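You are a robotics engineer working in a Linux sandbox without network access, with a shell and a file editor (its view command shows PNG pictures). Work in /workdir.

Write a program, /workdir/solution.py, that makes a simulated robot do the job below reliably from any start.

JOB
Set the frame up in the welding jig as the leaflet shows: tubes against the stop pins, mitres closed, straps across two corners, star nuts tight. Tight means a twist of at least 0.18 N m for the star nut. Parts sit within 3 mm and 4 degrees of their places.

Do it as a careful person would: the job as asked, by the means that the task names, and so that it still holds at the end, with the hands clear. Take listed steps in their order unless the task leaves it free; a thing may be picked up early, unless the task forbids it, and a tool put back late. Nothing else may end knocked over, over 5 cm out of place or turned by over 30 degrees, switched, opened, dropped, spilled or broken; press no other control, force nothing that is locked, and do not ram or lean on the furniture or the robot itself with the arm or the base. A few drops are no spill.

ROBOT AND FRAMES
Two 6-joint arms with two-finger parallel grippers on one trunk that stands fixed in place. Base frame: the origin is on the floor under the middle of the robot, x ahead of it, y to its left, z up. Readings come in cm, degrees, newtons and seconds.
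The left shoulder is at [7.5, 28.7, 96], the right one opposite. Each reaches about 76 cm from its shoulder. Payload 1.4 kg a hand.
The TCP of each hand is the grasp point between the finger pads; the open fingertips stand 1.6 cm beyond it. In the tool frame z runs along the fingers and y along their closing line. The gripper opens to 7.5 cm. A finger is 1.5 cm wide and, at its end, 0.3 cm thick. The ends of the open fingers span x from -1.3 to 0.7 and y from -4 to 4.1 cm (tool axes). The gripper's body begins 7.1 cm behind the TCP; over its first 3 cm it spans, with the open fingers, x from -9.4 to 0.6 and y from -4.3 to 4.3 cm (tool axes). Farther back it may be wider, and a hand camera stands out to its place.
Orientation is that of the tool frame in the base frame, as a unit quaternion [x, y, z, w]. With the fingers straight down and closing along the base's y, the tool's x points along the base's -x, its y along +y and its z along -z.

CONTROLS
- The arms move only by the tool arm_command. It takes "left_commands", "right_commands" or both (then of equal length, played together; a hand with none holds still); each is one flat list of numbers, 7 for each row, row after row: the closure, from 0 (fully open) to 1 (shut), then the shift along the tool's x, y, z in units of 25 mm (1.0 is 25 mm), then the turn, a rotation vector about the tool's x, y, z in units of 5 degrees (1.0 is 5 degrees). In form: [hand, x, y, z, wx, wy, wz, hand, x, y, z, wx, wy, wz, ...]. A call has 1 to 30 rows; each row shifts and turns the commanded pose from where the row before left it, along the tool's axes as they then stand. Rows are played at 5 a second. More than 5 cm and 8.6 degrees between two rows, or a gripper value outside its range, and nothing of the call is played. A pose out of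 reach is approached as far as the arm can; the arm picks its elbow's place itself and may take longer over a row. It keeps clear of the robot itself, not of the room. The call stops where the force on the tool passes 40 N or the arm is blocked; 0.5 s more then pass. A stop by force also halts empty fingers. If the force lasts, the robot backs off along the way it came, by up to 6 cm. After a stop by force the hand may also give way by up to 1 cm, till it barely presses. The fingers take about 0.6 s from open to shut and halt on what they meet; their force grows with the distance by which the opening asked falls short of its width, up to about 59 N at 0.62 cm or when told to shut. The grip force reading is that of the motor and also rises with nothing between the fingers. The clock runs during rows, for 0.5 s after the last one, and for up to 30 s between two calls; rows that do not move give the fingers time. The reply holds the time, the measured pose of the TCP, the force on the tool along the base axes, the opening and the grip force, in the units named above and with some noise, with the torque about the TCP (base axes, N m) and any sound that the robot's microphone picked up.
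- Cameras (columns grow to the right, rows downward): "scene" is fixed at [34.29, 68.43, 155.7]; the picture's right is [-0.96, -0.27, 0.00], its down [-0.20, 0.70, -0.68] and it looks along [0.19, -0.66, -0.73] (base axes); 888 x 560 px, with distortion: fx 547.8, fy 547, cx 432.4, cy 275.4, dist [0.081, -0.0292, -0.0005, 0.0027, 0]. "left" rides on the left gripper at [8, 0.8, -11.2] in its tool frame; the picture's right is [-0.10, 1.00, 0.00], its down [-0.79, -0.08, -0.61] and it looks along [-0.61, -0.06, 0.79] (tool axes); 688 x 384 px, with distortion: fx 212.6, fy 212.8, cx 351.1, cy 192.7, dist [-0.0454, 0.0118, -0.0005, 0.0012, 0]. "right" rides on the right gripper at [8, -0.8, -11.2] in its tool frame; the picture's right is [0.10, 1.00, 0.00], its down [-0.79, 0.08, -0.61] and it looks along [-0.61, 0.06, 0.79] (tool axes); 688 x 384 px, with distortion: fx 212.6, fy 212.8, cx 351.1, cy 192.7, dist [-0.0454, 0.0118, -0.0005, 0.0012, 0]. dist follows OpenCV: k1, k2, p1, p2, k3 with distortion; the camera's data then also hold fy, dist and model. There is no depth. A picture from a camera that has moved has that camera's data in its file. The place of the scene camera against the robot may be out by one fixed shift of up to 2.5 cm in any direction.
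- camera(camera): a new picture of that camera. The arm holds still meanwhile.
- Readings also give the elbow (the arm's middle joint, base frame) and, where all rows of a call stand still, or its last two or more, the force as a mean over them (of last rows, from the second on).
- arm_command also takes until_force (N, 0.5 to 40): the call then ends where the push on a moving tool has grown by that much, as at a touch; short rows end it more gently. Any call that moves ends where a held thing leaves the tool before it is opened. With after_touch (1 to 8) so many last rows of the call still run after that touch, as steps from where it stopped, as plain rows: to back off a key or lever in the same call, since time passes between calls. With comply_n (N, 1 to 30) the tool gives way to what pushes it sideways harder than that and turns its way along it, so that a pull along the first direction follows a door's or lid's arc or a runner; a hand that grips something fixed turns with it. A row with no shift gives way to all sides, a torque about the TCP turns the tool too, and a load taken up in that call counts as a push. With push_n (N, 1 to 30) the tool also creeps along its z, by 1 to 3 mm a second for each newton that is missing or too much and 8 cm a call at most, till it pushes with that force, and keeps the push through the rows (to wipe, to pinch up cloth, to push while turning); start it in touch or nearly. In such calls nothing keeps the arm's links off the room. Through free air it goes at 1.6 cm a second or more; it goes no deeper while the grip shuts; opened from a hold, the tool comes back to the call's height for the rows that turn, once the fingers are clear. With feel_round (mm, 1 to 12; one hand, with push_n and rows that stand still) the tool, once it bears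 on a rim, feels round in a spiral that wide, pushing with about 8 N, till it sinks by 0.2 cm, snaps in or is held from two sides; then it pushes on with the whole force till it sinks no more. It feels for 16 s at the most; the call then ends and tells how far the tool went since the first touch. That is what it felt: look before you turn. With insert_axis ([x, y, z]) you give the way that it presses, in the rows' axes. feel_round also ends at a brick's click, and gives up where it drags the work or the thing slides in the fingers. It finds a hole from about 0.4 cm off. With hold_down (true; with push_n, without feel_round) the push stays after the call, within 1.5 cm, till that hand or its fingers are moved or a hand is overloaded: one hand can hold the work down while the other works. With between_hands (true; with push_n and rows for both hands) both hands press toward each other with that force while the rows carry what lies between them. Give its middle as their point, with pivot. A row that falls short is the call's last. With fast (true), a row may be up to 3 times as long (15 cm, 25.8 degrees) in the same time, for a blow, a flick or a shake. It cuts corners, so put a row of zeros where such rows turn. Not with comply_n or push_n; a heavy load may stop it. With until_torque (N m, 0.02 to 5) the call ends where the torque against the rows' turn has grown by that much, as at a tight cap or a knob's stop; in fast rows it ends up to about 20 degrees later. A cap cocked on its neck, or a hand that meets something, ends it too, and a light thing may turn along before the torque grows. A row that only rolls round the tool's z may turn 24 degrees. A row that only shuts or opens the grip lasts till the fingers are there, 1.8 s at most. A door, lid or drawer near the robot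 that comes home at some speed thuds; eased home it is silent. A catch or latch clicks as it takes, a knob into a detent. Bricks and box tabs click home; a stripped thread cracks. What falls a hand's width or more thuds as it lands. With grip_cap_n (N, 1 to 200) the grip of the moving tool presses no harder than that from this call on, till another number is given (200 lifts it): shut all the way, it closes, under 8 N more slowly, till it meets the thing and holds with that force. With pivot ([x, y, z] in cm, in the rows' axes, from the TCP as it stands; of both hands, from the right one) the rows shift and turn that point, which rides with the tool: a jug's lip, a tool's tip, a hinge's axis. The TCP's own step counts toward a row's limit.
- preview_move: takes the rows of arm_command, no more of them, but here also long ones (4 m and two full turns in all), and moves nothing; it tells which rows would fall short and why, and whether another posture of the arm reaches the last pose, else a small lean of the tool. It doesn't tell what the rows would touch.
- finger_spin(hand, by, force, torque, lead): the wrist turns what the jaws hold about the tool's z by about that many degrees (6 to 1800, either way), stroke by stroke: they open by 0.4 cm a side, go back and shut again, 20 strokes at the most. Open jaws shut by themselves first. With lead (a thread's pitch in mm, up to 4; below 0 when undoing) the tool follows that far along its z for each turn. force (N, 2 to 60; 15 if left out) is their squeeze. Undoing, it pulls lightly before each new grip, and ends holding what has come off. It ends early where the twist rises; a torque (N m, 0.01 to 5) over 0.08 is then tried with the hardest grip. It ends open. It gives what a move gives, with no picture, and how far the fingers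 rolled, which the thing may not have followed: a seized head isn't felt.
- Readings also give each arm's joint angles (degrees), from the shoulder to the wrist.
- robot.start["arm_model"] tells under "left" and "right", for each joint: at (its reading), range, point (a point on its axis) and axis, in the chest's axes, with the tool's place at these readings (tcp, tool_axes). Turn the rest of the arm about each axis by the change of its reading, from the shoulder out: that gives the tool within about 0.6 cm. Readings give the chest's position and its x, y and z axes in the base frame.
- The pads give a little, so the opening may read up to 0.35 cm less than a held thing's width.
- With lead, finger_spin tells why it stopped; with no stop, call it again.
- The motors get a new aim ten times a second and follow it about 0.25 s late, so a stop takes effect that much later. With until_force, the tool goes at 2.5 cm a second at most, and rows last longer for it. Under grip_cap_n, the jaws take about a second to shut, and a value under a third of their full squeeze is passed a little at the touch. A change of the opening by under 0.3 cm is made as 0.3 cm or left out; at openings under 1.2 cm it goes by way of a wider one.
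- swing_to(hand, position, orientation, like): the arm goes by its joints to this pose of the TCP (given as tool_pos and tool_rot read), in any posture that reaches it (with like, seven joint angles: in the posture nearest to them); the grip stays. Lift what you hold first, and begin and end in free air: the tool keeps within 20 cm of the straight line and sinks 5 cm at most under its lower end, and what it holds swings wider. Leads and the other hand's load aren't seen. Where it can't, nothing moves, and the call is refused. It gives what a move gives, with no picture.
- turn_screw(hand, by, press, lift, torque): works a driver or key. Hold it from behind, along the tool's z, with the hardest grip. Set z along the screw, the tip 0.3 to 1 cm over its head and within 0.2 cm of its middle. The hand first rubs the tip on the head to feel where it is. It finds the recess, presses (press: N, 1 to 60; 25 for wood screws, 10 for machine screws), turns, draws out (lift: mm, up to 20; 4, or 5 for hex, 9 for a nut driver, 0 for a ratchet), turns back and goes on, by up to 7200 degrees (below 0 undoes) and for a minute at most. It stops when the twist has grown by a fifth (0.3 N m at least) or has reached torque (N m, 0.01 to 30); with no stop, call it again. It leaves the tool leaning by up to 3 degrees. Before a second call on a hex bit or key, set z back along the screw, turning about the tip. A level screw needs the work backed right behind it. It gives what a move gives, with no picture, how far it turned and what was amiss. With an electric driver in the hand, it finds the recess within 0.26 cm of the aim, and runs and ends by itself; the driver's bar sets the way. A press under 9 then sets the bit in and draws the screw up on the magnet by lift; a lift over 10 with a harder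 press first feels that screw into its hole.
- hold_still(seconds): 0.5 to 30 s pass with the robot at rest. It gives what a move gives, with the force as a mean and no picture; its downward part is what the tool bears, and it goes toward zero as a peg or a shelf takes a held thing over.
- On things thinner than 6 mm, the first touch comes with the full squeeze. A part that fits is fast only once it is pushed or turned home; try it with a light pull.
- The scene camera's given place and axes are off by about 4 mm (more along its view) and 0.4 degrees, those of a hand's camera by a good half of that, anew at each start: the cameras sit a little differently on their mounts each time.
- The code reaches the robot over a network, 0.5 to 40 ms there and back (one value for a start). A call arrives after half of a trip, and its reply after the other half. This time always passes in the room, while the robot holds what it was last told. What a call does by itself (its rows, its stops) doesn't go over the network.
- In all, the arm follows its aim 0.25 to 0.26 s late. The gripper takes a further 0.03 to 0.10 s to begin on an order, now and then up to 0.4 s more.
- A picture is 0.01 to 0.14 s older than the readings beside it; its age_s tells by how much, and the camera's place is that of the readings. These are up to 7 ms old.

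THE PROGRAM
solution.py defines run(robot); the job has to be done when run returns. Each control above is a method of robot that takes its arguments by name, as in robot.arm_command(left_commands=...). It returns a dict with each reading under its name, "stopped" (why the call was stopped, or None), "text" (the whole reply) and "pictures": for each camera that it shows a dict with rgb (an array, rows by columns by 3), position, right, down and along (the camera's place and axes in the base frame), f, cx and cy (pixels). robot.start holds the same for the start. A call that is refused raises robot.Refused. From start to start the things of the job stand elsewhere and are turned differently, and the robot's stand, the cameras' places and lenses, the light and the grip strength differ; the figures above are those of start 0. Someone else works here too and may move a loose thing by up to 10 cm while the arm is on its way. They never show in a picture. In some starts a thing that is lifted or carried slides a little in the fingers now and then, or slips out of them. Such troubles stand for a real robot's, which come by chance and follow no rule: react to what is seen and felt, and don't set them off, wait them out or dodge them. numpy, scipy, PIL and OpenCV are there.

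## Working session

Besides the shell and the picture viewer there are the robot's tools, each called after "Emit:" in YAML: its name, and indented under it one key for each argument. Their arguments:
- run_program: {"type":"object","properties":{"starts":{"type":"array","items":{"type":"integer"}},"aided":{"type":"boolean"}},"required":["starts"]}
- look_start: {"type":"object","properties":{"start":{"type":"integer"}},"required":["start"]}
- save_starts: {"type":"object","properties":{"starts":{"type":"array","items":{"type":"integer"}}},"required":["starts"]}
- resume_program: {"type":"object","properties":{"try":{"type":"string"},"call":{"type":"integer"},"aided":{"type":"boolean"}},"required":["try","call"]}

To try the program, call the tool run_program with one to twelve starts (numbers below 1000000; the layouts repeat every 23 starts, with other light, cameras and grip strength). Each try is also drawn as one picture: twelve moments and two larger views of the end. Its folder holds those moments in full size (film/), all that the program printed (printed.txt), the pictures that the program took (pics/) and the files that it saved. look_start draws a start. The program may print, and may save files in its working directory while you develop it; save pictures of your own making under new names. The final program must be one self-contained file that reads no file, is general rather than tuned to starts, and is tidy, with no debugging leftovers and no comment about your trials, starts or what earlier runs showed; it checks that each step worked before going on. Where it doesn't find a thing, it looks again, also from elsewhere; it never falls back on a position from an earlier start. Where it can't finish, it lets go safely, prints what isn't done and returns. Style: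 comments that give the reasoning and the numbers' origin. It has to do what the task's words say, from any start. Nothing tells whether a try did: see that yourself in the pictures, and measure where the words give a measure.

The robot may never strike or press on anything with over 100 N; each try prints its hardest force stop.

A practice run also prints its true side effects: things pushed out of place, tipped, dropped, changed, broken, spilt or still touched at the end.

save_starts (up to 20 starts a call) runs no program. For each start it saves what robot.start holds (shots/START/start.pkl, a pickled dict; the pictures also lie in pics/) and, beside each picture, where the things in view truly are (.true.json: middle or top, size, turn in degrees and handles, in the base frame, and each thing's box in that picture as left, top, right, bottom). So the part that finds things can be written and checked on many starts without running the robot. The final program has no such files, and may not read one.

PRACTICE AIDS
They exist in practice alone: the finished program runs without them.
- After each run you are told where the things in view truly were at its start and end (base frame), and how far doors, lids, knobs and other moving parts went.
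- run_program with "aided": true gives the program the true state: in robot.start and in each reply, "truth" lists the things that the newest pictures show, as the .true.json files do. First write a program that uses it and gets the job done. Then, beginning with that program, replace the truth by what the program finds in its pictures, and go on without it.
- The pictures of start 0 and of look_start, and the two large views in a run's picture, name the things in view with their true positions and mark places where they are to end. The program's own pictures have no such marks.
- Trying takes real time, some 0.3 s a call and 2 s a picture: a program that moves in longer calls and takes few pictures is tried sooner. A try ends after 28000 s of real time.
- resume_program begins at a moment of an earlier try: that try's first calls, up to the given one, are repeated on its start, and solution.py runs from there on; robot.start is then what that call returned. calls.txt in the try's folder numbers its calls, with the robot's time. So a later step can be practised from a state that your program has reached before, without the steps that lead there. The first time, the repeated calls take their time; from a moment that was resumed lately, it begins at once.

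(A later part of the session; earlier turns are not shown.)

```bash
cd /workdir && cat src/30_arm.py
```

```text
# ---------------------------------------------------------------- the arms

# Link lengths and the elbow's built-in bend, from robot.start["arm_model"].  Joints here
# are: swivel, shoulder, elbow, wrist pitch, wrist yaw and roll, signed alike for both arms.
SHOULDER_OUT, UPPER_ARM, FOREARM, WRIST_LINK, ELBOW_BEND = 2.0, 26.4, 25.22, 7.4, 13.77
WRIST = np.array([-4.4, 0.0, -16.63])       # where yaw and roll axes cross, in the tool's frame
JOINT_LOW = np.array([-140, -85, ELBOW_BEND, -88, -88, -118])
JOINT_HIGH = np.array([140, 118, 175, 88, 88, 118])
# The slab that carries the arms ends 10 cm ahead of their mounts.  So the TCP, the wrist, the
# camera and the gripper's far corners stay so far ahead of a mount: that, their bulk and 1 to 2 cm.
BULGES, AHEAD = np.array([(0, 0, 0), WRIST, (8, 0, -11.2), (-10.2, -5, -8), (-10.2, 5, -8)]), (18, 16, 14, 12, 12)
ROW_UNITS = np.array([2.5, 2.5, 2.5, 5, 5, 5])
# A moving joint trails its aim by its friction over its stiffness (measured, degrees): so much
# when unburdened, and so much more under its full burden.
TRAIL, TRAIL_BURDENED = np.array([0.31, 0.47, 0.57, 0.33, 0.43, 0.44]), np.array([0, 0.35, 0, 0.25, 0, 0])
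YIELD = np.array([0.72, 0.72, 0.72, 5.7, 5.7, 5.7]) / 100       # degrees that a joint gives to 1 N cm (measured)

# What the readings miss, as mean and spread of each unknown: the mount's shift and tilt,
# the joints' zero points, their sag under gravity, the gears' play, the camera's seat, and
# a remainder in each joint that lasts only while the posture does.
MOUNT, ZERO, SAG, PLAY, SEAT, REST = (slice(0, 6), slice(6, 12), slice(12, 16), slice(16, 22),
                                      slice(22, 28), slice(28, 34))
ERROR_MEAN = np.r_[np.zeros(12), 0.3, 0.2, 0.6, -0.4, 0.18, 0.05, 0.03, 0.02, 0.06, 0.05, np.zeros(12)]
ERROR_SPREAD = np.r_[3, 3, 1.5, 1, 1, 4, 0.3, 1, 1, 3, 3, 3, 0.3, 0.4, 0.4, 0.3, 0.05, [0.03] * 5,
                     [0.25] * 3, [0.25] * 3, 0.06, 0.06, 0.08, 0.1, 0.1, 0.1]


def forward(q):
    """The tool's pose from the arm's mount, for any array of joint readings."""
    swivel, shoulder, elbow, pitch, yaw, roll = np.moveaxis(q, -1, 0)
    slants = np.stack([shoulder, shoulder + elbow - ELBOW_BEND, shoulder + elbow + pitch], -1) * DEG
    links = np.array([[UPPER_ARM], [FOREARM], [WRIST_LINK]])
    plane = turn(2, swivel)
    R = plane @ turn(1, shoulder + elbow + pitch) @ turn(0, yaw) @ turn(2, roll)
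    return pose(R, plane[..., 0] * (SHOULDER_OUT + np.sin(slants) @ links) + UP * (np.cos(slants) @ links) - R @ WRIST)


def backward(T):
    """The joints (elbow up) for any array of tool poses from the mount; NaN out of reach."""
    R = T[..., :3, :3]
    wrist = T[..., :3, 3] + R @ WRIST
    swivel = np.degrees(np.arctan2(wrist[..., 1], wrist[..., 0]))
    M = turn(2, -swivel) @ R
    slope = np.arctan2(M[..., 0, 2], M[..., 2, 2]) % (2 * np.pi)
    out = norm(wrist[..., :2]) - SHOULDER_OUT - WRIST_LINK * np.sin(slope)
    high = wrist[..., 2] - WRIST_LINK * np.cos(slope)
    cosine = (out ** 2 + high ** 2 - UPPER_ARM ** 2 - FOREARM ** 2) / (2 * UPPER_ARM * FOREARM)
    bend = np.arccos(np.where(abs(cosine) <= 1, cosine, np.nan))
    shoulder = np.arctan2(out, high) - np.arctan2(FOREARM * np.sin(bend), UPPER_ARM + FOREARM * cosine)
    elbow = bend + ELBOW_BEND * DEG
    return np.stack([swivel * DEG, shoulder, elbow, slope - shoulder - elbow,
                     -np.arcsin(np.clip(M[..., 1, 2], -1, 1)), np.arctan2(M[..., 1, 0], M[..., 1, 1])], -1) / DEG


def burden(q):
    """The share of the arm's own weight that bears on each joint."""
    upper, fore, hand = np.sin(np.radians([q[..., 1], q[..., 1] + q[..., 2] - ELBOW_BEND, q[..., 1:4].sum(-1)]))
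    none = np.zeros_like(upper)
    return np.stack([none, upper + 0.6 * fore + 0.1 * hand, fore + 0.2 * hand, hand, np.sin(q[..., 4] * DEG), none], -1)


def give(q, point, weight):
    """How far the joints give to a weight (N) at a point of the tool."""
    return -YIELD * weight * slopes(lambda s: apply(forward(q + s), point)[2], 6)[1] / DEG


def joint_room(q):
    """Degrees to the nearest joint's end; each cm of reach left in the elbow counts as 3 degrees."""
    reach = (UPPER_ARM + FOREARM) * (1 - np.cos((q[..., 2] - ELBOW_BEND) / 2 * DEG))
    return np.nan_to_num(np.minimum(np.minimum(q - JOINT_LOW, JOINT_HIGH - q).min(-1), 3 * reach), nan=-99)


class Arm:
    """One arm with its hand and camera, and a Kalman filter of what its readings miss."""

    def __init__(self, robot, side):
        self.robot, self.side = robot, side
        self.sign = 1 if side == "left" else -1
        model = robot.start["arm_model"][side]
        self.mount = pose(p=(*model["point"][0][:2], robot.start["chest position"][2]))
        self.opening = self.asked = FULL_OPENING
        self.note(robot.start)
        axes = Rotation.from_matrix(np.array(model["tool_axes"]).T).as_matrix()
        self.camera = inverse(pose(axes, robot.start[side + "_tool_pos"])) @ View(robot.start["pictures"][side]).T
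        self.base = self.mount                   # the mount in the jig's frame, once that is found
        self.errors, self.spread = ERROR_MEAN.copy(), np.diag(ERROR_SPREAD ** 2)
        self.slack = np.zeros(6)                 # on which flank of its gear each joint lies, -1 to 1
        self.q_seen = self.home = self.q
        self.aim = None                          # the commanded pose, where it is known
        self.load = None                         # the held part, with its pose in the tool's frame
        self.wood = None                         # the bench's hues in this camera
        self.find_seat(View(robot.start["pictures"][side]))
        self.field = View(robot.start["pictures"][side])         # what the camera sees past the open hand
        self.field.paint(self.field.free, hand_solids(FULL_OPENING), self.lens(), 6)
        self.field.free = ndimage.minimum_filter(self.field.free, 15, mode="constant")

    # ---- readings and the model

    def note(self, reply):
        """Takes in a reply.  The joints read to 0.1 degree only; the tool's place refines them."""
        j = reply[self.side + "_joint angles"]
        q = np.array([-self.sign * j[0], j[1], j[3], j[4], -self.sign * (j[5] - 90), -self.sign * j[6]])
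        place = np.array(reply[self.side + "_tool_pos"]) - self.mount[:3, 3]
        miss, J = slopes(lambda s: forward(q + s)[:3, 3] - place, 6)
        self.q = q - np.linalg.solve(J.T @ J + 0.1 * np.eye(6), J.T @ miss)
        self.opening, self.reply = reply[self.side + "_opening"], reply
        return reply

    def bent(self, q, errors):
        """What the joints truly are beyond their readings q."""
        return errors[ZERO] + errors[REST] + burden(q) * np.r_[0, errors[SAG], 0] - errors[PLAY] * self.slack

    def droop(self, q):
        return give(q, self.load.place, self.load.kind.weight) if self.load else np.zeros(6)

    def tool(self, q=None, errors=None):
        """The tool's true pose at the readings q, or now."""
        q, errors = self.q if q is None else q, self.errors if errors is None else errors
        return nudged(self.base, errors[MOUNT]) @ forward(q + self.bent(q, errors))

    def from_mount(self, T):
        return inverse(nudged(self.base, self.errors[MOUNT])) @ T

    def lens(self, errors=None):
        """The camera's true pose in the tool's frame."""
        return nudged(self.camera, (self.errors if errors is None else errors)[SEAT])

    def joints(self, T):
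        """The readings at which the tool truly is at T (any array of poses)."""
        true = backward(self.from_mount(T))
        return true - self.bent(true - self.errors[ZERO], self.errors)

    def play(self, T):
        """How many degrees of joint travel are left at any array of tool poses; below 0 out of reach."""
        bulges = apply(self.from_mount(T), BULGES)
        clear = (bulges[..., 0] > AHEAD).all(-1) & (self.sign * bulges[..., 0, 1] > -50)     # the other arm is 60 cm aside
        return np.where(clear, joint_room(self.joints(T)), -99)

    def trunk_room(self, q):
        """How much farther from the robot than need be the hand is at any array of readings; over the mount it is free."""
        bulges = apply(self.from_mount(self.tool(q)), BULGES)
        return np.maximum(bulges[..., 0] - AHEAD, bulges[..., 2] - 2).min(-1)

    def holding(self, goal, shift):
        """The tool's pose that has the load so far from the goal."""
        return shifted(goal @ inverse(self.load.T), shift)

    def over(self, goal):
        """How high the load is over the goal."""
        return (self.tool() @ self.load.T - goal)[2, 3]

    def picture(self):
        view = View(self.robot.camera(camera=self.side)["pictures"][self.side])
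        view.T = self.tool() @ self.lens()
        view.paint(view.free, hand_solids(self.opening), self.lens(), 2)
        return view

    def find_seat(self, view):
        """Measures how the camera sits on the hand, by the outline of the wide open fingers."""
        points, outward, along = finger_outline(FULL_OPENING)
        view.free[:] = 1
        prior, seat = inverse(self.spread[SEAT, SEAT]), self.errors[SEAT].copy()
        for reach in (7, 4, 3, 2, 2):
            found, normal, rise = find_edges(view, view.grey, points, outward, along, reach, nudged(self.camera, seat))
            misses, J = slopes(lambda s: ((view.project(points, nudged(self.camera, seat + s)) - found)
                                          * normal).sum(1), 6)
            step, info, _ = robust_step(misses, J, np.clip(rise / 3 - 0.5, 0, 1), prior,
                                        seat - self.errors[SEAT], reach / 2.5)
            seat += step
        self.errors[SEAT], self.spread[SEAT, SEAT] = seat, inverse(prior + info)

    def learn(self, view, holes):
        """Corrects the view's pose and the arm's model by the holes; says whether any were seen."""
        keep = np.ones(len(self.errors))
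        keep[REST] = np.exp(-norm(self.q - self.q_seen) / 15 - 0.3)
        self.q_seen = self.q
        self.errors = ERROR_MEAN + keep * (self.errors - ERROR_MEAN)
        self.spread = self.spread * np.outer(keep, keep) + np.diag((1 - keep ** 2) * ERROR_SPREAD ** 2)
        view.T = expected = self.tool() @ self.lens()
        _, H = slopes(lambda s: gap(expected, self.tool(errors=self.errors + s) @ self.lens(self.errors + s)),
                      len(self.errors))
        doubt = H @ self.spread @ H.T
        info = sight_plate(view, holes, doubt)
        if info is not None:
            gain = self.spread @ H.T @ inverse(doubt)
            self.errors = self.errors + gain @ gap(expected, view.T)
            self.spread = self.spread - gain @ (doubt - inverse(inverse(doubt) + info)) @ gain.T
        view.tool, view.doubt = view.T @ inverse(self.lens()), H @ self.spread @ H.T
        return info is not None

    def anchor(self, view):
        """Finds the plate anywhere in a view and takes its frame from then on; says whether it did."""
        T = search_plate(view)
        if T is None:
            return False
        # The mount stands upright, so only the place and the heading are taken over.
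        seen = view.T @ inverse(T)
        self.base = inverse(flat(seen[0, 3], seen[1, 3], TABLE_HEIGHT, heading(seen[:3, 0]))) @ self.mount
        return self.learn(view, HOLES)

    # ---- moving

    def swing(self, q):
        """Goes to the readings q through free air, which also fixes the commanded pose anew."""
        T = self.mount @ forward(q)
        s = -self.sign
        like = [s * q[0], q[1], 0, q[2], q[3], 90 + s * q[4], s * q[5]]
        before = self.q
        try:
            reply = self.note(self.robot.swing_to(
                hand=self.side, position=T[:3, 3].tolist(), like=[float(a) for a in like],
                orientation=Rotation.from_matrix(T[:3, :3]).as_quat().tolist()))
        except self.robot.Refused as refusal:
            raise Trouble(f"the {self.side} arm may not swing there: {refusal}")
        self.slack = np.clip(self.slack + (self.q - before) / 0.2, -1, 1)
        self.aim = None if reply["stopped"] else forward(q)

    def send(self, aims, openings=None, **options):
        """Plays joint aims as rows, five a second."""
        if self.aim is None:
            self.aim = forward(self.q)
        openings = np.broadcast_to(self.asked if openings is None else openings, len(aims))
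        rows, poses = [], []
        for q, opening in zip(aims, openings):
            pieces = 2
            while pieces > 1:       # a row may shift by 5 cm and turn by 8.6 degrees at most
                step = gap(pose(), inverse(self.aim) @ forward(q))
                pieces = int(max(norm(step[:3]) / 4.9, norm(step[3:]) / 8.5)) + 1
                # Rows count to two decimals; rounding here keeps the commanded pose known exactly.
                row = np.round(step / pieces / ROW_UNITS, 2)
                self.aim = self.aim @ nudged(pose(), row * ROW_UNITS)
                rows.append([round(1 - opening / FULL_OPENING, 2), *row])
                poses.append(self.aim)
        self.asked = openings[-1]
        for first in range(0, len(rows), 30):
            try:
                reply = self.note(self.robot.arm_command(
                    **{self.side + "_commands": np.ravel(rows[first:first + 30]).tolist()}, **options))
            except self.robot.Refused as refusal:
                self.aim = None
                raise Trouble(f"the {self.side} arm refused a move: {refusal}")
            if reply["stopped"]:
                self.aim = None
                raise Stopped(f"the {self.side} arm was {reply['stopped']}")
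            # A miss beyond what the soft joints give means that the robot has held the arm off itself.
            miss = gap(forward(self.q), poses[:first + 30][-1])
            if norm(miss[:3]) > 6 or norm(miss[3:]) > 30:
                self.swing(self.q)
                raise Trouble(f"the {self.side} arm fell short")

    def follow(self, path, openings=None, free=True, **options):
        """Leads the joints along a path of readings, aiming ahead of each by what it trails."""
        path = np.array(path)
        if joint_room(path).min() < min(0.2, joint_room(self.q) - 0.5):     # it may always come back from an end
            raise Trouble(f"the {self.side} arm cannot reach there")
        before, passed, lead, aims = self.q, self.q, np.zeros(6), []
        for q in path:
            moves = abs(q - passed) > 0.04
            lead = np.where(moves, np.sign(q - passed), lead)
            self.slack = np.clip(self.slack + (q - before) / 0.2, -1, 1)
            passed, before = np.where(moves, q, passed), q
            aims.append(q - self.droop(q) + lead * (TRAIL + TRAIL_BURDENED * abs(burden(q))))
        # A row to arrive, then the aim goes back to where friction holds the joints both ways.
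        aims += [aims[-1], path[-1] - self.droop(path[-1])]
        self.send(np.clip(aims, JOINT_LOW + 0.3, JOINT_HIGH - 0.3), openings, **options)
        if free:        # in free air, half of a miss is chance and half a drift of the commanded pose
            self.aim = forward(backward(self.aim) - 0.5 * (path[-1] - self.q))

    def sweep(self, *stations, opening=None, speed=15.0):
        """Moves the joints evenly from station to station, easing in and out; opens on the way."""
        stations = np.array([self.q, *stations])
        fine = np.linspace(0, len(stations) - 1, 20 * len(stations))
        path = np.stack([np.interp(fine, np.arange(len(stations)), joint) for joint in stations.T], -1)
        poses = forward(path)
        steps = np.array([gap(A, B) for A, B in zip(poses, poses[1:])])
        # Rows per step; a turn of 1.8 degrees counts like 1 cm, as in the rows' own limits.
        size = np.max([norm(steps[:, :3]), norm(steps[:, 3:]) / 1.8, abs(np.diff(path[:, :3], axis=0)).max(1) / 1.5], 0)
        rows = np.r_[0, np.cumsum(size * 5 / speed + 1e-6)]
        # Two rows at rest follow, since a picture is a little older than the readings beside it.
        at = np.r_[eased(int(rows[-1]) + 2), 1, 1] * rows[-1]
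        self.follow(np.stack([np.interp(at, rows, joint) for joint in path.T], -1), opening)

    def glide(self, T, speed=8.0, free=True):
        """Moves the tool straight to T at about speed cm/s."""
        start = self.tool()
        step = gap(start, T)
        count = int(max(norm(step[:3]), norm(step[3:]) / 2.5) * 5 / speed) + 1
        self.follow(self.joints(np.array([nudged(start, s * step) for s in eased(count)])), free=free)

    def settle(self, T, within, point=(0, 0, 0), tries=8):
        """Corrects till a point of the tool is that near to where T has it; height counts a third.

        Each correction ends about 1.2 mm off at random, so the measure is eased with every try.
        """
        for done in range(tries):
            if norm((apply(T, point) - apply(self.tool(), point)) * (1, 1, 0.33)) < within * (1 + done / 8):
                return
            self.glide(T)

    def grip(self, opening):
        """Opens or shuts the fingers to this width while the arm stands; returns the width read."""
        self.send([self.q if self.aim is None else backward(self.aim)], opening)
        return self.opening
```

```bash
cd /workdir && cat src/40_plan.py src/50_bench.py
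```

```text
# ---------------------------------------------------------------- planning

class Relief:
    """The heights of all that stands on the bench, to tell how much room a point has.

    A hand that clears these heights also comes and goes freely from straight above.
    """
    STEP, REACH = 0.2, np.array([50, 90])
    MARGINS = np.array([0, 0.2, 0.4, 0.6, 1.0, 1.4, 2.2])

    def __init__(self, parts, backdrop):
        height = backdrop.copy()
        solids = [apply(part.T, prism.corners) for part in parts for prism in part.kind.prisms]
        for corners in sorted(solids, key=lambda corners: corners[:, 2].max()):
            outline = cv2.convexHull(self.cells(corners)[:, ::-1].copy())
            cv2.fillConvexPoly(height, outline, float(corners[:, 2].max()))
        sizes = 2 * np.rint(self.MARGINS / self.STEP).astype(int) + 1
        self.heights = np.stack([cv2.dilate(height, cv2.getStructuringElement(cv2.MORPH_ELLIPSE, (size, size)))
                                 for size in sizes], -1)

    @classmethod
    def cells(cls, points):
        return np.rint(np.clip(points[..., :2] + cls.REACH, 0, 2 * cls.REACH) / cls.STEP).astype(np.int32)

    def under(self, points):
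        """The heights at the points, and the greatest ones within each margin of them."""
        cells = self.cells(points)
        return self.heights[cells[..., 0], cells[..., 1]]

    def room(self, points):
        """How far sideways the worst of the points is from anything higher; below 0 if inside it."""
        return np.r_[-0.2, self.MARGINS][(points[..., 2, None] > self.under(points)).all(-2).sum(-1)]

    def bears(self, points, level):
        """Whether the ground is at this level under all the points, with nothing higher within 1 cm."""
        return (abs(self.under(points)[..., [0, 4]] - level) < 0.01).all((-1, -2))


PAD = np.array([-0.1, 0, 0.9])      # the point between the pads that goes to a thing's middle
HOVER = 3.5                         # lifts a pin out of its hole and a strap off its stud

# The fingers close across the thing's y, at (x, 0, z).  They may pitch about that line (above 0
# with the camera low), tilt sideways, and stay so much shallower than they could go.
Grip = namedtuple("Grip", "width pitch tilt x z shallow cost", defaults=(0,) * 6)


class Grips:
    """The ways to hold a kind of thing; the fingertips stay spare cm over its underside.

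    A flat thing rolls in a tilted grip till it is square to the pads, and is then held shallowly.
    One that has fallen over is put down as far round as the hand can lean, and topples the rest.
    """

    def __init__(self, kind, spare, ways, period=None):
        ends = (0, 180) if kind.period == 360 else (0,)
        self.width, pitch, tilt, x, z, shallow, self.cost, end = np.array([(*way, end) for way in ways for end in ends]).T
        self.middle, self.spare = np.c_[x, 0 * x, z], spare
        self.alike = pose(turn(2, np.arange(0, 360, period or kind.period)))
        self.rolls = (tilt != 0) & (abs(tilt) < 45)
        self.topples = (np.maximum(abs(pitch), abs(tilt)) > 60) & (kind is not PIN)

        def poses(pitch, tilt):
            R = turn(0, tilt) @ turn(1, 180 - pitch)
            return pose(turn(2, end)) @ pose(R, self.middle - R @ PAD)

        leaning = np.where(self.topples, (np.clip(pitch, -35, 45), np.clip(tilt, -60, 60)), (pitch, tilt * ~self.rolls))
        self.taking, self.holding = (poses(pitch, tilt), shallow), (poses(*leaning), shallow + 0.5 * self.rolls)

    def tools(self, part, taking=True):
        """The tool's poses for every grip and like turn of a part, and how far the ground raised each."""
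        poses, shallow = self.taking if taking else self.holding
        T = part.T @ self.alike @ poses[:, None]
        lowest = [apply(part.T, prism.corners)[:, 2].min() for prism in part.kind.prisms]
        floor = max(lowest[0] + self.spare, min(lowest) + 0.15)
        tips = apply(T, box((FINGER[0, 1], FINGER_FRONT), 0, FINGERTIP))[..., 2].min(-1)
        raised = np.maximum(floor - tips + abs(T[..., 2, 1]) * (self.width[:, None] / 2 + 0.6), 0)
        return shifted(T, (raised + shallow[:, None])[..., None] * UP), raised


def tilted(width, places, tilts=(9, 18, 26, 33)):
    """Grips that only serve to fetch a far thing nearer, or at 90 degrees to roll a tube back."""
    return [Grip(width, pitch, side * tilt, x, cost=(wrap(tilt, 90) / 25) ** 2) for pitch in PITCHES
            for tilt in tilts for side in (-1, 1) for x in places]


PITCHES = range(-30, 60, 10)
GRIPS = {
    # A far pin is held at the top of its head, which lifts the camera; a lying one may be held by its ends.
    PIN: Grips(PIN, 0.3, [Grip(2.48, pitch) for pitch in range(-135, 136, 5)]
               + [Grip(2.48, pitch, shallow=0.6, cost=0.5) for pitch in range(-60, 61, 5)]
               + [Grip(2.48, pitch, z=1.1, cost=0.9) for pitch in np.arange(45, 66, 2.5)]
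               + [Grip(4.4, tilt=tilt, z=-1, cost=0.4) for tilt in (-90, 90)]),
    # Held 4 cm off its middle, a long tube shows the camera one of its ends.
    LONG: Grips(LONG, 0.35, [Grip(2, pitch, x=x, cost=abs(x + 4) / 15) for pitch in PITCHES
                             for x in (2, -1, -2.5, -4, -6)] + tilted(2, (4, 0, -4, -7)) + tilted(2, (4, 0, -4), [90])),
    # The finger has to pass between two stop pins, so the short tube's grips lie close together.
    SHORT: Grips(SHORT, 0.35, [Grip(2, pitch, x=x, shallow=shallow, cost=shallow / 4 + abs(x) / 20) for pitch in PITCHES
                               for x in (-2, -1, -0.6, -0.3, 0, 0.3, 0.6, 1, 2) for shallow in (0, 0.55)]
                 + tilted(2, (-3, 0, 3)) + tilted(2, (-2, 0, 2), [90])),
    STRAP: Grips(STRAP, 0.15, [Grip(2.15, pitch, x=x, cost=abs(x) / 10) for pitch in PITCHES
                               for x in (-3.5, -2.5, -1.2, 0, 1.2, 2.5, 3.5)] + tilted(2.15, (-3, 0, 3), (9, 18))),
    # The pads bridge the star's notches, so it is gripped like a disc.
    NUT: Grips(NUT, -0.3, [Grip(NUT_WIDTH, pitch) for pitch in range(-45, 60, 5)]
               + [Grip(NUT_WIDTH, side * pitch, cost=pitch / 25) for side in (-1, 1)
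                  for pitch in (75, 90, 105, 115, 125, 130, 135)], period=6),
}


class Stop:
    """A pose at which a part rests on its way, with the cost of each arm's grips on it there."""

    def __init__(self, arms, part, mishaps, first=False, last=False):
        self.part, self.grips, self.first, self.room = part, GRIPS[part.kind], first, None
        tools, raised = self.grips.tools(part, first)
        lean = np.degrees(np.arccos(np.clip(-tools[..., 2, 2], -1, 1)))
        # Raised any farther, the fingertips would not get past the middle of a pin or the edge of a tube.
        possible = raised < ((0.8 if first else 0.45) if part.kind is PIN else 1.1 if first else np.inf)
        possible &= (lean < 66) & ~((self.grips.rolls | self.grips.topples) & last)[:, None]
        self.cost = np.full((len(arms),) + lean.shape, np.inf, np.float32)
        T = tools[possible]
        for cost, arm in zip(self.cost, arms):
            play = np.minimum(arm.play(T), arm.play(shifted(T, HOVER * UP)) + 1)
            cost[possible] = np.where(play > 2, 0.6 * ramp(-play, -9, -2) ** 2, np.inf)
        self.cost += 0.3 * (lean / 45) ** 2 + self.grips.cost[:, None] / 2 + 3 * np.maximum(raised - 0.3, 0)
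        for arm, T in mishaps:          # what has failed here is shunned, and so is all within 25 degrees of it
            if norm(T[:3, 3] - part.place) < 8:
                alike = (tools[..., :3, :3] * T[:3, :3]).sum((-1, -2)) > 1 + 2 * np.cos(25 * DEG)
                self.cost[arms.index(arm)] += 0.7 * alike

    @property
    def tools(self):
        """Worked out anew when asked for, as a thousand stops' poses would fill the memory."""
        return self.grips.tools(self.part, self.first)[0]

    def measure(self, relief):
        """Adds the cost of tight room, for fingers that stand 3 mm off the part."""
        self.room = np.full(self.cost.shape[1:], -0.2)
        for width in np.unique(self.grips.width):
            chosen = np.isfinite(self.cost).any(0) & (self.grips.width == width)[:, None]
            self.room[chosen] = [relief.room(apply(T, points)) for points in [hand_points(width + 0.6)] for T in self.tools[chosen]]
        self.cost += np.interp(self.room, (-0.2, 0, 0.2, 0.4, 0.6, 1.0), (1e6, 1.5, 0.7, 0.35, 0.15, 0))

    def opening(self, grip, like):
        """How wide the fingers open here: from 3 mm to 8 mm off the part, as the room allows."""
        return self.grips.width[grip] + np.clip(0.3 + self.room[grip, like], 0.6, 1.6)


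def cheapest_legs(stops, goals):
    """The cheapest way from the first stop to one of the next few: (cost, [(from, arm, grip, to)]).

    Every leg costs 1 besides its grip's cost at both ends; four legs are the most.
    """
    cost = np.array([stop.cost.min(-1).ravel() for stop in stops])
    ahead = np.full(len(stops), np.inf)
    ahead[1:1 + goals] = 0
    grip, then = np.zeros(len(stops), int), np.zeros(len(stops), int)
    for _ in range(4):
        putting = cost + ahead[:, None]
        putting[0] = np.inf
        taking = 1 + cost + putting.min(0)
        better = taking.min(1) < ahead
        ahead[better], grip[better] = taking.min(1)[better], taking.argmin(1)[better]
        then[better] = putting.argmin(0)[grip[better]]
    legs, at = [], 0
    while 0 < ahead[at] < 1e5:
        legs.append((stops[at], *divmod(grip[at], stops[0].cost.shape[1]), stops[then[at]]))
        at = then[at]
    return ahead[0], legs


def plan_legs(arms, part, goals, rests, relief, mishaps):
    """The legs that bring a part to one of the goals, by way of some of the rests if need be."""
    stops = [Stop(arms, part, mishaps, first=True)] + [Stop(arms, Part(part.kind, T), mishaps, last=True) for T in goals]
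    for detours in (False, True):
        if detours:
            stops += [Stop(arms, Part(part.kind, T), mishaps) for T in rests()]
        # Room is slow to measure, so that is done only for the stops of the best way so far.
        while True:
            cost, legs = cheapest_legs(stops, len(goals))
            unmeasured = {stop for leg in legs for stop in (leg[0], leg[3]) if stop.room is None}
            if not unmeasured:
                break
            for stop in unmeasured:
                stop.measure(relief)
        if cost < 2.2:          # no detour can be cheaper than this
            break
    return cost, legs


def resting_places(kind, relief, bench):
    """Poses at which a part can be put down for a new grip: bench holds the spots to choose from."""
    if kind is PIN:
        turns = pose(turn(2, np.arange(0, 360, 30)) @ turn(1, 90), 1.24 * UP)
        places = [flat(*hole + 1.2 * UP) for hole in HOLES if relief.room(hole[None] + 0.1 * UP) > 2]
    else:
        turns, places = pose(turn(2, np.arange(0, kind.period, 30)), -kind.bottom * UP), []
    for spot in bench:
        level = relief.under(spot)[0]
        T = shifted(turns, spot + level * UP)
        # On the plate a lying pin would roll into a hole.
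        if level == 0 or (abs(level - PLATE_TOP) < 0.01 and kind is not PIN):
            places += list(T[relief.bears(apply(T, kind.points), level)])
    return places
# ---------------------------------------------------------------- keeping track of the bench

CLEARANCE = 2.0      # what hand and load keep over things on their way; the arm strays 1 cm at most


class Bench:
    """Both arms, and what they have seen on the bench."""

    def __init__(self, robot):
        self.arms = [Arm(robot, side) for side in ("left", "right")]
        self.parts = []                     # the loose things that rest somewhere, as last seen
        self.likely = []                    # where else they may be, as (kind, pose, prior)
        self.dropped = set()                # the kinds of which one may have fallen
        self.backdrop = np.zeros(grid((0, 0), Relief.REACH, 0, Relief.STEP).shape[:2], np.float32)
        self.area = np.array([(-24.0, -58.0), (32.0, 64.0)])        # the arms' reach, till the bench's edges are seen
        self.busy = None                    # the arm that is over the bench
        self.surveyed = False
        self.chance = np.random.default_rng(0)

    def others(self, part=None):
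        return JIG + [other for other in self.parts if other is not part]

    def forget(self, part):
        self.parts.remove(part)
        self.likely.append((part.kind, part.T, RESTING))

    def relief(self, without=None):
        """The bench as it is now.  Its outer 3 cm count as sunken, so that nothing is put there."""
        points = grid((0, 0), Relief.REACH, 0, Relief.STEP)[..., :2]
        sunken = ((points < self.area[0] + 3) | (points > self.area[1] - 3)).any(-1) & (self.backdrop == 0)
        return Relief(self.others(without), self.backdrop - np.float32(0.05) * sunken)

    def spots(self, step, z=0.0, inset=0.0):
        """A field of points over the bench."""
        return grid(self.area.mean(0), np.ptp(self.area, axis=0) / 2 - inset, z, step).reshape(-1, 3)

    # ---- getting about

    @staticmethod
    def waiting(arm):
        """Drawn in, raised and swivelled away from the other arm and the jig."""
        return np.array([65.0 * arm.sign, 10, 85, 75, 0, 0])

    def park(self):
        if self.busy:
            self.travel(self.busy, self.waiting(self.busy))
            self.busy = None

    @staticmethod
    def headroom(arm, q, relief):
        """How far hand and load are over all within 2 cm of them, at any array of readings q.

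        An empty hand may be searching, so it reckons with things as tall as the studs anywhere.
        """
        points = hand_points(max(arm.opening, arm.asked))[::3]
        if arm.load:
            points = np.vstack([points, apply(arm.load.T, arm.load.kind.points)])
        points = apply(arm.tool(q), points)
        return (points[..., 2] - np.maximum(relief.under(points)[..., -1], 0 if arm.load else STUD_TOP)).min(-1)

    @staticmethod
    def raised(way, rises, outward):
        """Readings with the hand so much higher and farther out, by shoulder and elbow.

        A folded arm's wrist keeps the hand's slant; a stretched arm draws back once it rises past 9 cm.
        """
        folded = ramp(way[:, 2], 100, 130)
        outward = outward - 0.7 * np.maximum(rises - 9, 0) * (1 - folded)
        goals = forward(way)[:, :3, 3] + rises[:, None] * UP + outward[:, None] * turn(2, way[:, 0])[..., 0]

        def moved(steps):
            return way + steps @ np.eye(6)[1:3] - np.outer(folded * steps.sum(-1), np.eye(6)[3])

        for _ in range(4):
            miss, J = slopes(lambda s: forward(moved(s))[:, :3, 3] - goals, 2)
            across = J.swapaxes(1, 2)
            steps = np.linalg.solve(across @ J + 1e-3 * np.eye(2), across @ miss[..., None])[..., 0]
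            way = np.clip(moved(-steps), JOINT_LOW + 1, JOINT_HIGH - 1)
        return way

    def travel(self, arm, q, opening=None):
        """Takes the hand to the readings q, no higher than need be, so that a load has not far to fall."""
        if not joint_room(q) > 0.2:
            raise Trouble(f"the {arm.side} arm cannot reach there")
        if self.busy is not arm:
            self.park()
            self.busy = arm
        # Stations lie about 2 cm apart (a degree moves the camera or a tube's end by 0.2 cm);
        # the way rises, and bulges out from the robot, by 1 cm at most from one to the next.
        step = gap(forward(arm.q), forward(q))
        count = int((norm(step[:3]) + 0.2 * norm(step[3:])) / 2) + 2
        way, relief = np.linspace(arm.q, q, count), self.relief()
        needs = shifts = np.zeros((2, count))
        apart = abs(np.arange(count) - np.arange(count)[:, None])
        for _ in range(20):
            stations = self.raised(way, *shifts)
            lack = np.clip([CLEARANCE - self.headroom(arm, stations, relief), -arm.trunk_room(stations)], 0, 2)
            if lack.max() < 0.1:
                break
            needs = np.where(lack > 0, shifts + lack, needs)
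            shifts = (needs[:, None] - np.maximum(apart - 1, 0)).max(-1)
        arm.sweep(*stations, q, opening=opening)

    # ---- looking

    def look(self, arm):
        """A picture, with its pose and the arm's model corrected by the holes that it shows."""
        view = arm.picture()
        things = self.others()[1:] + ([Part(arm.load.kind, arm.tool() @ arm.load.T)] if arm.load else [])
        rims = (HOLES[:, None] + HOLE_RADIUS * circle(6)).reshape(-1, 3)
        arm.learn(view, HOLES[in_sight(view, rims, things).reshape(-1, 6).mean(1) > 0.8])
        if arm.wood is None:
            arm.wood = wood_hue(view)
        view.tints = tint_maps(view, arm.wood)
        return view

    def viewpoints(self, arm, points):
        """Tool poses, drawn at random, that point at some of the points from free air."""
        count = 2500
        yaw, lean, roll, distance = self.chance.uniform((-40, 0, -110, 8), (40, 50, 110, 32), (count, 4)).T
        aims = points[self.chance.integers(len(points), size=count)] + self.chance.normal(0, 3, (count, 3)) * (1, 1, 0)
        outward = heading((aims - arm.base[:3, 3]).T)
        R = pointing(outward + roll, lean, outward + yaw)
        T = pose(R, aims - R[..., 2] * distance[:, None])
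        T = T[(arm.play(T) > 4) & (T[:, 2, 3] < 32)]
        return T[self.headroom(arm, arm.joints(T), self.relief()) > CLEARANCE]

    def look_at(self, arm, points, count, enough):
        """So many pictures, each of which adds most to the detail in which the points have been seen, up to enough."""
        def shown(cameras, points):
            seen = arm.field.sample(arm.field.free, arm.field.project(apply(inverse(cameras), points), pose()))
            return seen * detail(cameras[:, None, :3, 3], points)

        views, had = [], np.zeros(len(points))
        for _ in range(count):
            if len(T := self.viewpoints(arm, points)):
                cameras = T @ arm.lens()
                gain = np.maximum(np.minimum(shown(cameras, points), enough) - had, 0).sum(1)
                gain *= 1 + np.minimum(shown(cameras, HOLES).sum(1) / 50, 1)       # holes in sight fix the pose
                self.travel(arm, arm.joints(T[gain.argmax()]), FULL_OPENING)
                views.append(self.look(arm))
                had = np.maximum(had, shown(views[-1].T[None], points)[0])
        return views

    def find_jig(self, arm):
        """Looks along the bench, from the middle of the arms' reach outward, till the plate is found."""
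        self.park()
        self.busy = arm
        for x, y in ((46, 12), (46, 27), (46, -3), (56, 12), (38, 12), (46, 42), (46, -18)):
            outward = heading((x, y) - arm.mount[:2, 3])
            R = pointing(outward, np.arange(0, 60, 3), outward)
            q = arm.joints(pose(R, (x, y, TABLE_HEIGHT) - R @ (0, 0, 28)))
            arm.sweep(q[(joint_room(q) > 4).argmax()])
            if arm.anchor(arm.picture()):
                return
        raise Trouble("the jig's plate was not found")

    def find_bounds(self, views):
        """Finds the bench's near and left edge and the leaflet, by what is broad and not wooden."""
        points = grid((0, 0), Relief.REACH, 0, Relief.STEP)
        x, y, pale = points[:, 0, 0], points[0, :, 1], from_above(views, "grey", points, [])
        self.area[0, 0] = x[(np.median(pale[:, abs(y) < 45], 1) > 0.7) & (x < -13)].max(initial=self.area[0, 0])
        self.area[1, 1] = y[(np.median(pale[abs(x) < 20], 0) > 0.7) & (y > 45)].min(initial=self.area[1, 1])
        # The leaflet stands behind the plate, is 27 cm high and leans back by 20 degrees.
        pale *= np.outer(x > PLATE_HALF[0] + 5, abs(y) < 35)
        broad = ndimage.maximum_filter(ndimage.uniform_filter(pale, 27) > 0.65, 21)
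        self.backdrop = np.minimum(np.maximum.accumulate(broad).cumsum(0) * Relief.STEP * 2.7, 27).astype(np.float32)

    def missing(self):
        return [kind for kind in (HOLDER, LONG, SHORT, STRAP, NUT, PIN)
                for _ in range(kind.count - sum(part.kind is kind for part in self.parts))]

    def pick_out(self, views, middle, reach, caution=0.0):
        """Adds the missing things that the views show."""
        for kind in dict.fromkeys(self.missing()):
            while kind in self.missing():
                others = self.others()
                guesses = (pin_guesses(views, others, middle, reach) if kind is PIN else
                           flat_guesses(views, kind, others, middle, reach, kind in self.dropped))
                # The leaflet's foot and its drawings look much like parts.
                guesses = [guess for guess in guesses if not self.backdrop[tuple(Relief.cells(guess[0][:3, 3]))]]
                part = seek(views, kind, others, guesses + [guess[1:] for guess in self.likely if guess[0] is kind], caution)
                if part is None:
                    break
                print("   found", kind.name, part.place, part.T[:3, 2], round(part.fit, 2))  #DBG
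                self.parts.append(part)

    def review(self, views):
        """Measures anew the things that the views show well, and forgets those that are gone."""
        for part in list(self.parts):
            sharp = [view for view in finest(views, part.place) if detail(view.T[:3, 3], part.place) > 5]
            seen = sharp and fit_either_way(sharp, part, self.others(part))
            if seen and seen.seen > len(part.kind.prisms[0].outline):
                print("   review", part.kind.name, part.place, gap(part.T, seen.T), round(seen.fit, 2), seen.seen)  #DBG
                if is_there(seen):
                    part.T = seen.T
                else:
                    self.forget(part)

    def look_over(self, points, count, enough):
        """So many pictures of the points, each point by the arm whose shoulder is nearer."""
        nearer = np.argmin([norm(points - arm.base[:3, 3]) for arm in self.arms], 0)
        views = []
        for arm in sorted(self.arms, key=lambda arm: arm is not self.busy):
            own = points[nearer == self.arms.index(arm)]
            views += self.look_at(arm, own, round(count * len(own) / len(points)), enough)
        return views

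    def search(self, place):
        """Looks round a place, then farther and farther, till nothing is missing."""
        spots, views = self.spots(2, 1.5, 2), []
        for reach, count, caution in ((13, 3, 0.15), (13, 3, 0.1), (26, 6, 0.05), (130, 14, 0)):
            near = spots[norm(spots[:, :2] - place[:2]) < reach]
            if len(near):
                views += self.look_over(near, count, 7)
                self.review(views)
                if reach > 13:          # what does not lie flat near by may have been knocked anywhere
                    self.dropped |= set(self.missing())
                self.pick_out(views, (near.max(0) + near.min(0))[:2] / 2, np.ptp(near, axis=0)[:2] / 2 + 12, caution)
                if not self.missing():
                    return

    def survey(self):
        """Finds the jig with both arms, and all that lies on the bench."""
        views, self.busy = [], None
        for arm in self.arms:
            arm.swing(self.waiting(arm))
        for arm in self.arms:
            if arm.base is arm.mount:
                self.find_jig(arm)
                views.append(self.look(arm))
            # Holes that are seen from several sides settle the arm's model; then comes its half of the bench.
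            views += self.look_at(arm, HOLES, 2, 9)
            self.find_bounds(views)
            points = self.spots(3, 1.5, 2)
            views += self.look_at(arm, points[(arm.sign * points[:, 1] > 10) & (abs(points[:, 1]) < 52)], 5, 5)
        self.find_bounds(views)
        self.pick_out(views, (5, 0), (27, 58))
        if self.missing():
            self.pick_out(views + self.look_over(self.spots(3, 1.5, 2), 12, 7), (5, 0), (27, 58))
        self.surveyed = True
```

```bash
cd /workdir && cat src/60_hands.py
```

```text
# ---------------------------------------------------------------- taking and putting

# Where to try for a hole: at the aim a few times, as each try lands about 1 mm off at random,
# then round it.  Rubbing circles are wider than any miss, since friction holds the part back.
PECKS, RUB = np.vstack([np.zeros((3, 3)), 0.25 * circle(4)]), np.vstack([0.4 * circle(8), 0.2 * circle(6), 0 * UP])
# The aim leads a sliding part by so much at most, which presses with some 2 N.
PUSH = np.array([0.7, 0.7, 0.5, 0, 0, 2.0])


def from_under_plate(part):
    """The plate stands on feet.  This shift takes what is lower than its top 6 mm clear of its edge."""
    points = apply(part.T, part.kind.points)
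    if points[:, 2].min() < PLATE_TOP - 1 and not in_plate(part.T):
        points = points[points[:, 2] < PLATE_TOP - 1]
        for shift in np.linspace(0, 4, 21)[:, None, None] * circle(8):
            clear = (abs(points + shift[:, None])[..., :2] - PLATE_HALF).max(-1).min(-1)
            if clear.max() > 0.6:
                return shift[clear.argmax()]
    return np.zeros(3)


def in_plate(T):
    """Whether a pin with this pose stands in one of the plate's holes."""
    return T[2, 2] > 0.9 and over_plate(T[:3, 3])


def dropped_onto(T, goal):
    """The pose that a flat thing takes when it is let go at T over its goal."""
    return flat(*T[:2, 3], goal[2, 3], heading(T[:3, 0]))


def offset(part, goal):
    """How far the worst corner of a part is from its place at the goal; a round part may be turned."""
    if part.kind in (PIN, NUT):
        return norm(apply(part.T, (0 * UP, UP)) - apply(goal, (0 * UP, UP))).max()
    corners = part.kind.prisms[0].corners
    return norm(apply(part.T, corners) - apply(goal @ GRIPS[part.kind].alike, corners)).max(-1).min()


class Hands(Bench):
    """Takes parts up and puts them down."""

    def sight(self, arm, part):
        """Looks at a part that the hand hovers over; returns it as the hand has to go for it."""
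        view = self.look(arm)
        seen = (fit_part if part.put else fit_either_way)([view], part, self.others(part))
        print("   sight", part.kind.name, gap(part.T, seen.T), round(seen.apparent[2, 3] - seen.T[2, 3], 2), round(seen.share, 2), round(seen.worst, 2), seen.seen)  #DBG
        if not is_there(seen):
            self.forget(part)
            raise Trouble(f"the {part.kind.name} is not where it should be")
        before, part.T = part.T, seen.T
        if before[:3, 2] @ seen.T[:3, 2] < 0:
            raise Trouble(f"the {part.kind.name} is the other way round")
        return Part(part.kind, seen.apparent)

    def check_hold(self, arm):
        if abs(arm.opening - arm.load.width) > 0.45:
            raise Trouble(f"the fingers stand {arm.opening} cm apart, which does not fit a {arm.load.kind.name}")

    def inspect(self, arm):
        """Measures how the load sits in the fingers."""
        view, load = self.look(arm), arm.load
        self.check_hold(arm)
        view.doubt, axes = np.zeros((6, 6)), view.tool[:3, :3]
        # One picture tells little of depth and tilt, so these stay near how it was gripped.  Only
        # a flat thing shows well enough how it has sagged about the closing line.
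        gripped = Part(load.kind, view.tool @ load.gripped)
        prior = freedom((0.1, 0.03, load.depth_doubt), (0.4, 0.6 if load.kind in (PIN, NUT) else 2, 0.4), axes,
                        apply(view.tool, PAD) - gripped.place)
        seen = fit_part([view], gripped, [], prior, (4, 2.5, 2) if load.kind in (PIN, NUT) else (7, 4, 2.5, 2))
        print("   inspect", gap(load.gripped, inverse(view.tool) @ seen.T), round(seen.share, 2), round(seen.worst, 2), seen.seen, arm.opening)  #DBG
        load.T = inverse(view.tool) @ seen.T

    def grasp(self, arm, part, seen, grip):
        """Comes down on a part that has just been sighted and shuts the fingers on it."""
        grips = GRIPS[part.kind]
        T = most_like(grips.tools(seen)[0][grip], arm.tool())
        arm.settle(shifted(T, HOVER * UP), 0.2)
        arm.glide(T, 5)
        arm.settle(T, 0.15, tries=3)
        print("   at grip", gap(T, arm.tool()))  #DBG
        if arm.tool()[2, 3] - T[2, 3] > 0.5:
            raise Trouble(f"the fingers do not get down beside the {part.kind.name}")
        if abs(T[2, 1]) > 0.2:          # tilted fingers go deepest if the lower one slides on the ground
            arm.glide(shifted(T, -0.5 * UP), 3, free=False)
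        arm.grip(0)
        print("   gripped", gap(T, arm.tool()), arm.opening, arm.reply[arm.side + "_gripper_force"])  #DBG
        self.forget(part)
        held = inverse(arm.tool()) @ seen.T
        if grips.rolls[grip]:           # it rolls about the top edge that the upper finger has caught
            held = shifted(held @ pose(turn(0, np.degrees(np.arctan(held[1, 2] / held[1, 1])))), abs(T[2, 1]) * UP)
        held[1, 3] -= apply(held, grips.middle[grip] * UP)[1]
        load = arm.load = Part(part.kind, held)
        load.gripped, load.width, load.lifted = held, grips.width[grip], False
        load.depth_doubt = 0.25 if abs(T[2, 1]) > 0.1 else 0.07
        self.check_hold(arm)

    def lift(self, arm):
        T = arm.tool()
        away = from_under_plate(Part(arm.load.kind, T @ arm.load.T))
        if away.any():
            T = shifted(T, away + 0.15 * UP)
            arm.glide(T, 3)
            arm.settle(T, 0.2, tries=3)
        T = shifted(T, HOVER * UP)
        arm.glide(T, 5, free=False)
        print("   lifted", gap(T, arm.tool()))  #DBG
        if T[2, 3] - arm.tool()[2, 3] > 1.8:
            raise Trouble(f"the {arm.load.kind.name} is caught")
        arm.load.lifted = True
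        self.inspect(arm)

    def bring(self, arm, goal, aside=0):
        """Carries the load to just over a goal."""
        self.travel(arm, arm.joints(arm.holding(goal, HOVER * UP + aside)))
        self.inspect(arm)

    def enter(self, arm, goal, depth):
        """Joins a pin and its hole, or a hole and its stud, which meet depth over the goal.

        What stays on the rim is rubbed round under 2 N.  An aim that is merely lower would bend
        the soft wrist and skid away, so each joint is given its own share of that push.
        """
        mouth = apply(arm.load.T, arm.load.kind.bottom * UP)
        for aside in PECKS:
            arm.settle(arm.holding(goal, (depth + 0.35) * UP + aside), 0.08, mouth)
            state(arm, goal, "above")  #DBG
            arm.glide(arm.holding(goal, (depth - 0.8) * UP + aside), 4, free=False)
            state(arm, goal, "peck")  #DBG
            if arm.over(goal) > depth - 0.4:
                circles = arm.joints(arm.holding(goal, (depth - 0.4) * UP + aside + RUB))
                arm.follow(circles + give(arm.q, mouth, 2), free=False)
                state(arm, goal, "rub")  #DBG
            if arm.over(goal) < depth - 0.4:
                arm.glide(arm.holding(goal, -0.3 * UP), 4, free=False)
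                state(arm, goal, "seat")  #DBG
                # The motors' readings miss how the arm bends under the push; the plate's holes show it.
                self.look(arm)
                state(arm, goal, "seen")  #DBG
                if arm.over(goal) < depth - 0.7:        # from there it drops the rest by itself
                    arm.load.lifted = False
                    return
            arm.glide(arm.holding(goal, (depth + 0.6) * UP + aside), 4, free=False)
            self.inspect(arm)
        raise Trouble(f"the {arm.load.kind.name} does not go in")

    def lower(self, arm, goal, aside=0):
        """Brings the load down past its neighbours till it rests."""
        arm.settle(arm.holding(goal, aside + 2.6 * UP), 0.12)
        arm.glide(arm.holding(goal, aside + 0.4 * UP), 4)
        state(arm, goal, "low")  #DBG
        for beyond in (0.3, 0.9):
            arm.glide(arm.holding(goal, aside - beyond * UP), 4, free=False)
            state(arm, goal, "seat")  #DBG
            if arm.over(goal) < 0.2:
                break
        if arm.over(goal) > 0.7:        # the lowest thing that it could have met is 1 cm high
            raise Trouble(f"the {arm.load.kind.name} does not come to rest where it should")
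        arm.load.lifted = False

    def slide_home(self, arm, goal):
        """Slides the resting load onto the goal, by what the camera shows of it and of the holes.

        Friction holds it back against the soft arm, so the aim moves on while a miss remains.
        """
        ahead, kind = np.zeros(6), arm.load.kind
        for looks in range(5):
            view = self.look(arm)
            held = view.tool @ arm.load.T
            # Pushed against its neighbours, it may have risen; otherwise the plate tells its height best.
            likely = held if arm.over(goal) > 0.15 else dropped_onto(held, goal)
            seen = fit_part([view], Part(kind, likely), self.others(), freedom((0.12, 0.12, 0.07), (0.3, 0.3, 0.7)))
            print("   slide", gap(goal, held), gap(goal, seen.T), round(seen.fit, 2), seen.seen, ahead)  #DBG
            arm.load.T = inverse(view.tool) @ nudged(held, gap(likely, seen.T) * (1, 1, 0, 0, 0, 1))
            for pushes in range(4):
                held = arm.tool() @ arm.load.T
                if offset(Part(kind, dropped_onto(held, goal)), goal) < 0.1 + 0.02 * looks and arm.over(goal) < 0.3:
                    if not pushes:
                        return
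                    break
                if pushes or looks:
                    ahead = np.clip(ahead + 0.7 * gap(held, goal), -PUSH, PUSH * (1, 1, 0, 1, 1, 1))
                arm.glide(arm.holding(nudged(goal, ahead), -0.1 * UP), 3, free=False)

    def let_go(self, arm, opening):
        """Takes the spring out of the arm, opens the fingers and rises."""
        arm.load = None
        arm.follow([arm.q], free=False)
        arm.grip(opening)
        T = arm.tool()
        if abs(T[2, 1]) > 0.7:          # the lower finger is under the part
            arm.glide(shifted(T, -2.5 * T[:3, 2]), 4)
        self.rise(arm)

    def rise(self, arm):
        """Straight up by the hover's height, or as much of it as the joints allow."""
        ways = shifted(arm.tool(), np.linspace(0, HOVER, 8)[:, None] * UP)
        arm.glide(ways[np.cumprod(joint_room(arm.joints(ways[1:])) > 0.5).sum()], 5)

    def release(self, arm, goal, opening):
        """Lets go of the load at its goal and measures where it lies."""
        held = arm.tool() @ arm.load.T
        part = Part(arm.load.kind, pose(goal[:3, :3], (*held[:2, 3], goal[2, 3])), put=True)
        self.let_go(arm, opening)
        self.parts.append(part)
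        self.sight(arm, part)

    def topple(self, arm, T, level, opening):
        """Sets the load down on its edge with the tool turned as at T, and looks how it has fallen."""
        goal = T @ arm.load.T
        goal[2, 3] += level + 0.1 - apply(goal, arm.load.kind.points)[:, 2].min()
        self.bring(arm, goal)
        self.lower(arm, goal)
        self.dropped.add(arm.load.kind)
        self.let_go(arm, opening)
        self.search(goal[:3, 3])

    def shove(self, part):
        """Pushes a part that no grip gets at toward the open, with the shut fingertips."""
        points, hand = apply(part.T, part.kind.points), hand_points(0)
        if part.kind is PIN and part.T[2, 2] < -0.9:        # one that stands on its head is pushed over by its shank
            points = points[points[:, 2] > part.place[2] + 2] - 1.5 * UP
        before, after, pushes = self.relief(), self.relief(part), []
        for _ in range(3000):
            arm, point = self.arms[self.chance.integers(2)], points[self.chance.integers(len(points))]
            way, roll, lean, yaw, length = self.chance.uniform((0, -115, 0, -40, 1.5), (360, 115, 60, 40, 5))
            way, outward = turn(2, way), heading(point - arm.base[:3, 3])
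            ahead, aside, _ = ((points - point) @ way).T
            R, met = pointing(outward + roll, lean, outward + yaw), abs(aside) < 0.6
            start = point + (ahead[met].min() - 1.3) * way[:, 0] + (points[met, 2].min() + 0.7 - point[2]) * UP
            shifts = np.linspace(0, length, 4)[:, None] * way[:, 0]
            tools = pose(R, start + shifts * (1 + 1.1 / length) - FINGERTIP * R[:, 2])
            if (arm.play([*tools, shifted(tools[0], HOVER * UP)]).min() > 2 and before.room(apply(tools[0], hand)) > 0.1
                    and after.room(apply(tools, hand)).min() >= 0):
                heights = after.under(points + shifts[:, None])
                cramped = (heights > points[:, 2, None] + 0.3).mean((1, 2)) + (heights[..., 0] < 0).mean(1)
                # The robot is toward -x; a push through the middle turns the part least.
                pushes.append((cramped[1:].mean() + 0.02 * shifts[-1, 0] + 0.01 * abs(aside.mean()), arm, tools))
        if not pushes:
            self.parts.remove(part)     # it may have been mistaken, so it is sought anew
            raise Trouble(f"no finger gets at the {part.kind.name}")
        _, arm, tools = min(pushes, key=lambda push: push[0])
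        self.travel(arm, arm.joints(shifted(tools[0], HOVER * UP)), 0)
        self.look(arm)
        arm.settle(shifted(tools[0], HOVER * UP), 0.2)
        self.forget(part)
        self.dropped.add(part.kind)
        for T in (tools[0], tools[-1], tools[-2]):
            arm.glide(T, 3, free=False)
        self.rise(arm)
        self.search(tools[-1, :3, 3])

    def lay_down(self, arm):
        """Puts a load that cannot go where it should on the nearest free spot of the bench."""
        load, relief = arm.load, self.relief()
        self.rise(arm)
        R = (arm.tool() @ load.T)[:3, :3]
        # It keeps the side down that is nearest to being so; a pin stands on its shank or lies.
        down = unit(R[2] * (1, 1, 0)) if load.kind is PIN and R[2, 2] < 0.7 else UP
        R = Rotation.align_vectors([UP], [R @ down])[0].as_matrix() @ R
        turns = pose(turn(2, np.arange(0, 360, 20)) @ R, -(load.kind.points @ R.T)[:, 2].min() * UP)
        goals = (pose(p=self.spots(3, 0, 7))[:, None] @ turns).reshape(-1, 4, 4)
        tools, opening = goals @ inverse(load.T), arm.opening + 1.2
        good = np.flatnonzero(np.minimum(arm.play(tools), arm.play(shifted(tools, HOVER * UP))) > 5)
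        for k in good[np.argsort(norm(tools[good] - arm.tool())[:, :3].sum(1))]:
            hand = apply(shifted(tools[k], 0.5 * UP), hand_points(opening))
            if relief.bears(apply(goals[k], load.kind.points), 0) and relief.room(hand) > 0.5:
                self.bring(arm, goals[k])
                self.lower(arm, goals[k])
                return self.release(arm, goals[k], opening)
        raise Trouble(f"there is no spot to put the {load.kind.name} down")

    def empty_hand(self):
        """Puts down what the working hand holds, and takes the hand out of what it was doing."""
        arm = self.busy
        if arm:
            load = arm.load
            if load and load.lifted and arm.grip(0) > 0.5:
                return self.lay_down(arm)
            if load:
                self.dropped.add(load.kind)
            self.let_go(arm, min(max(arm.opening, arm.asked, load.width if load else 0) + 0.8, FULL_OPENING))
```

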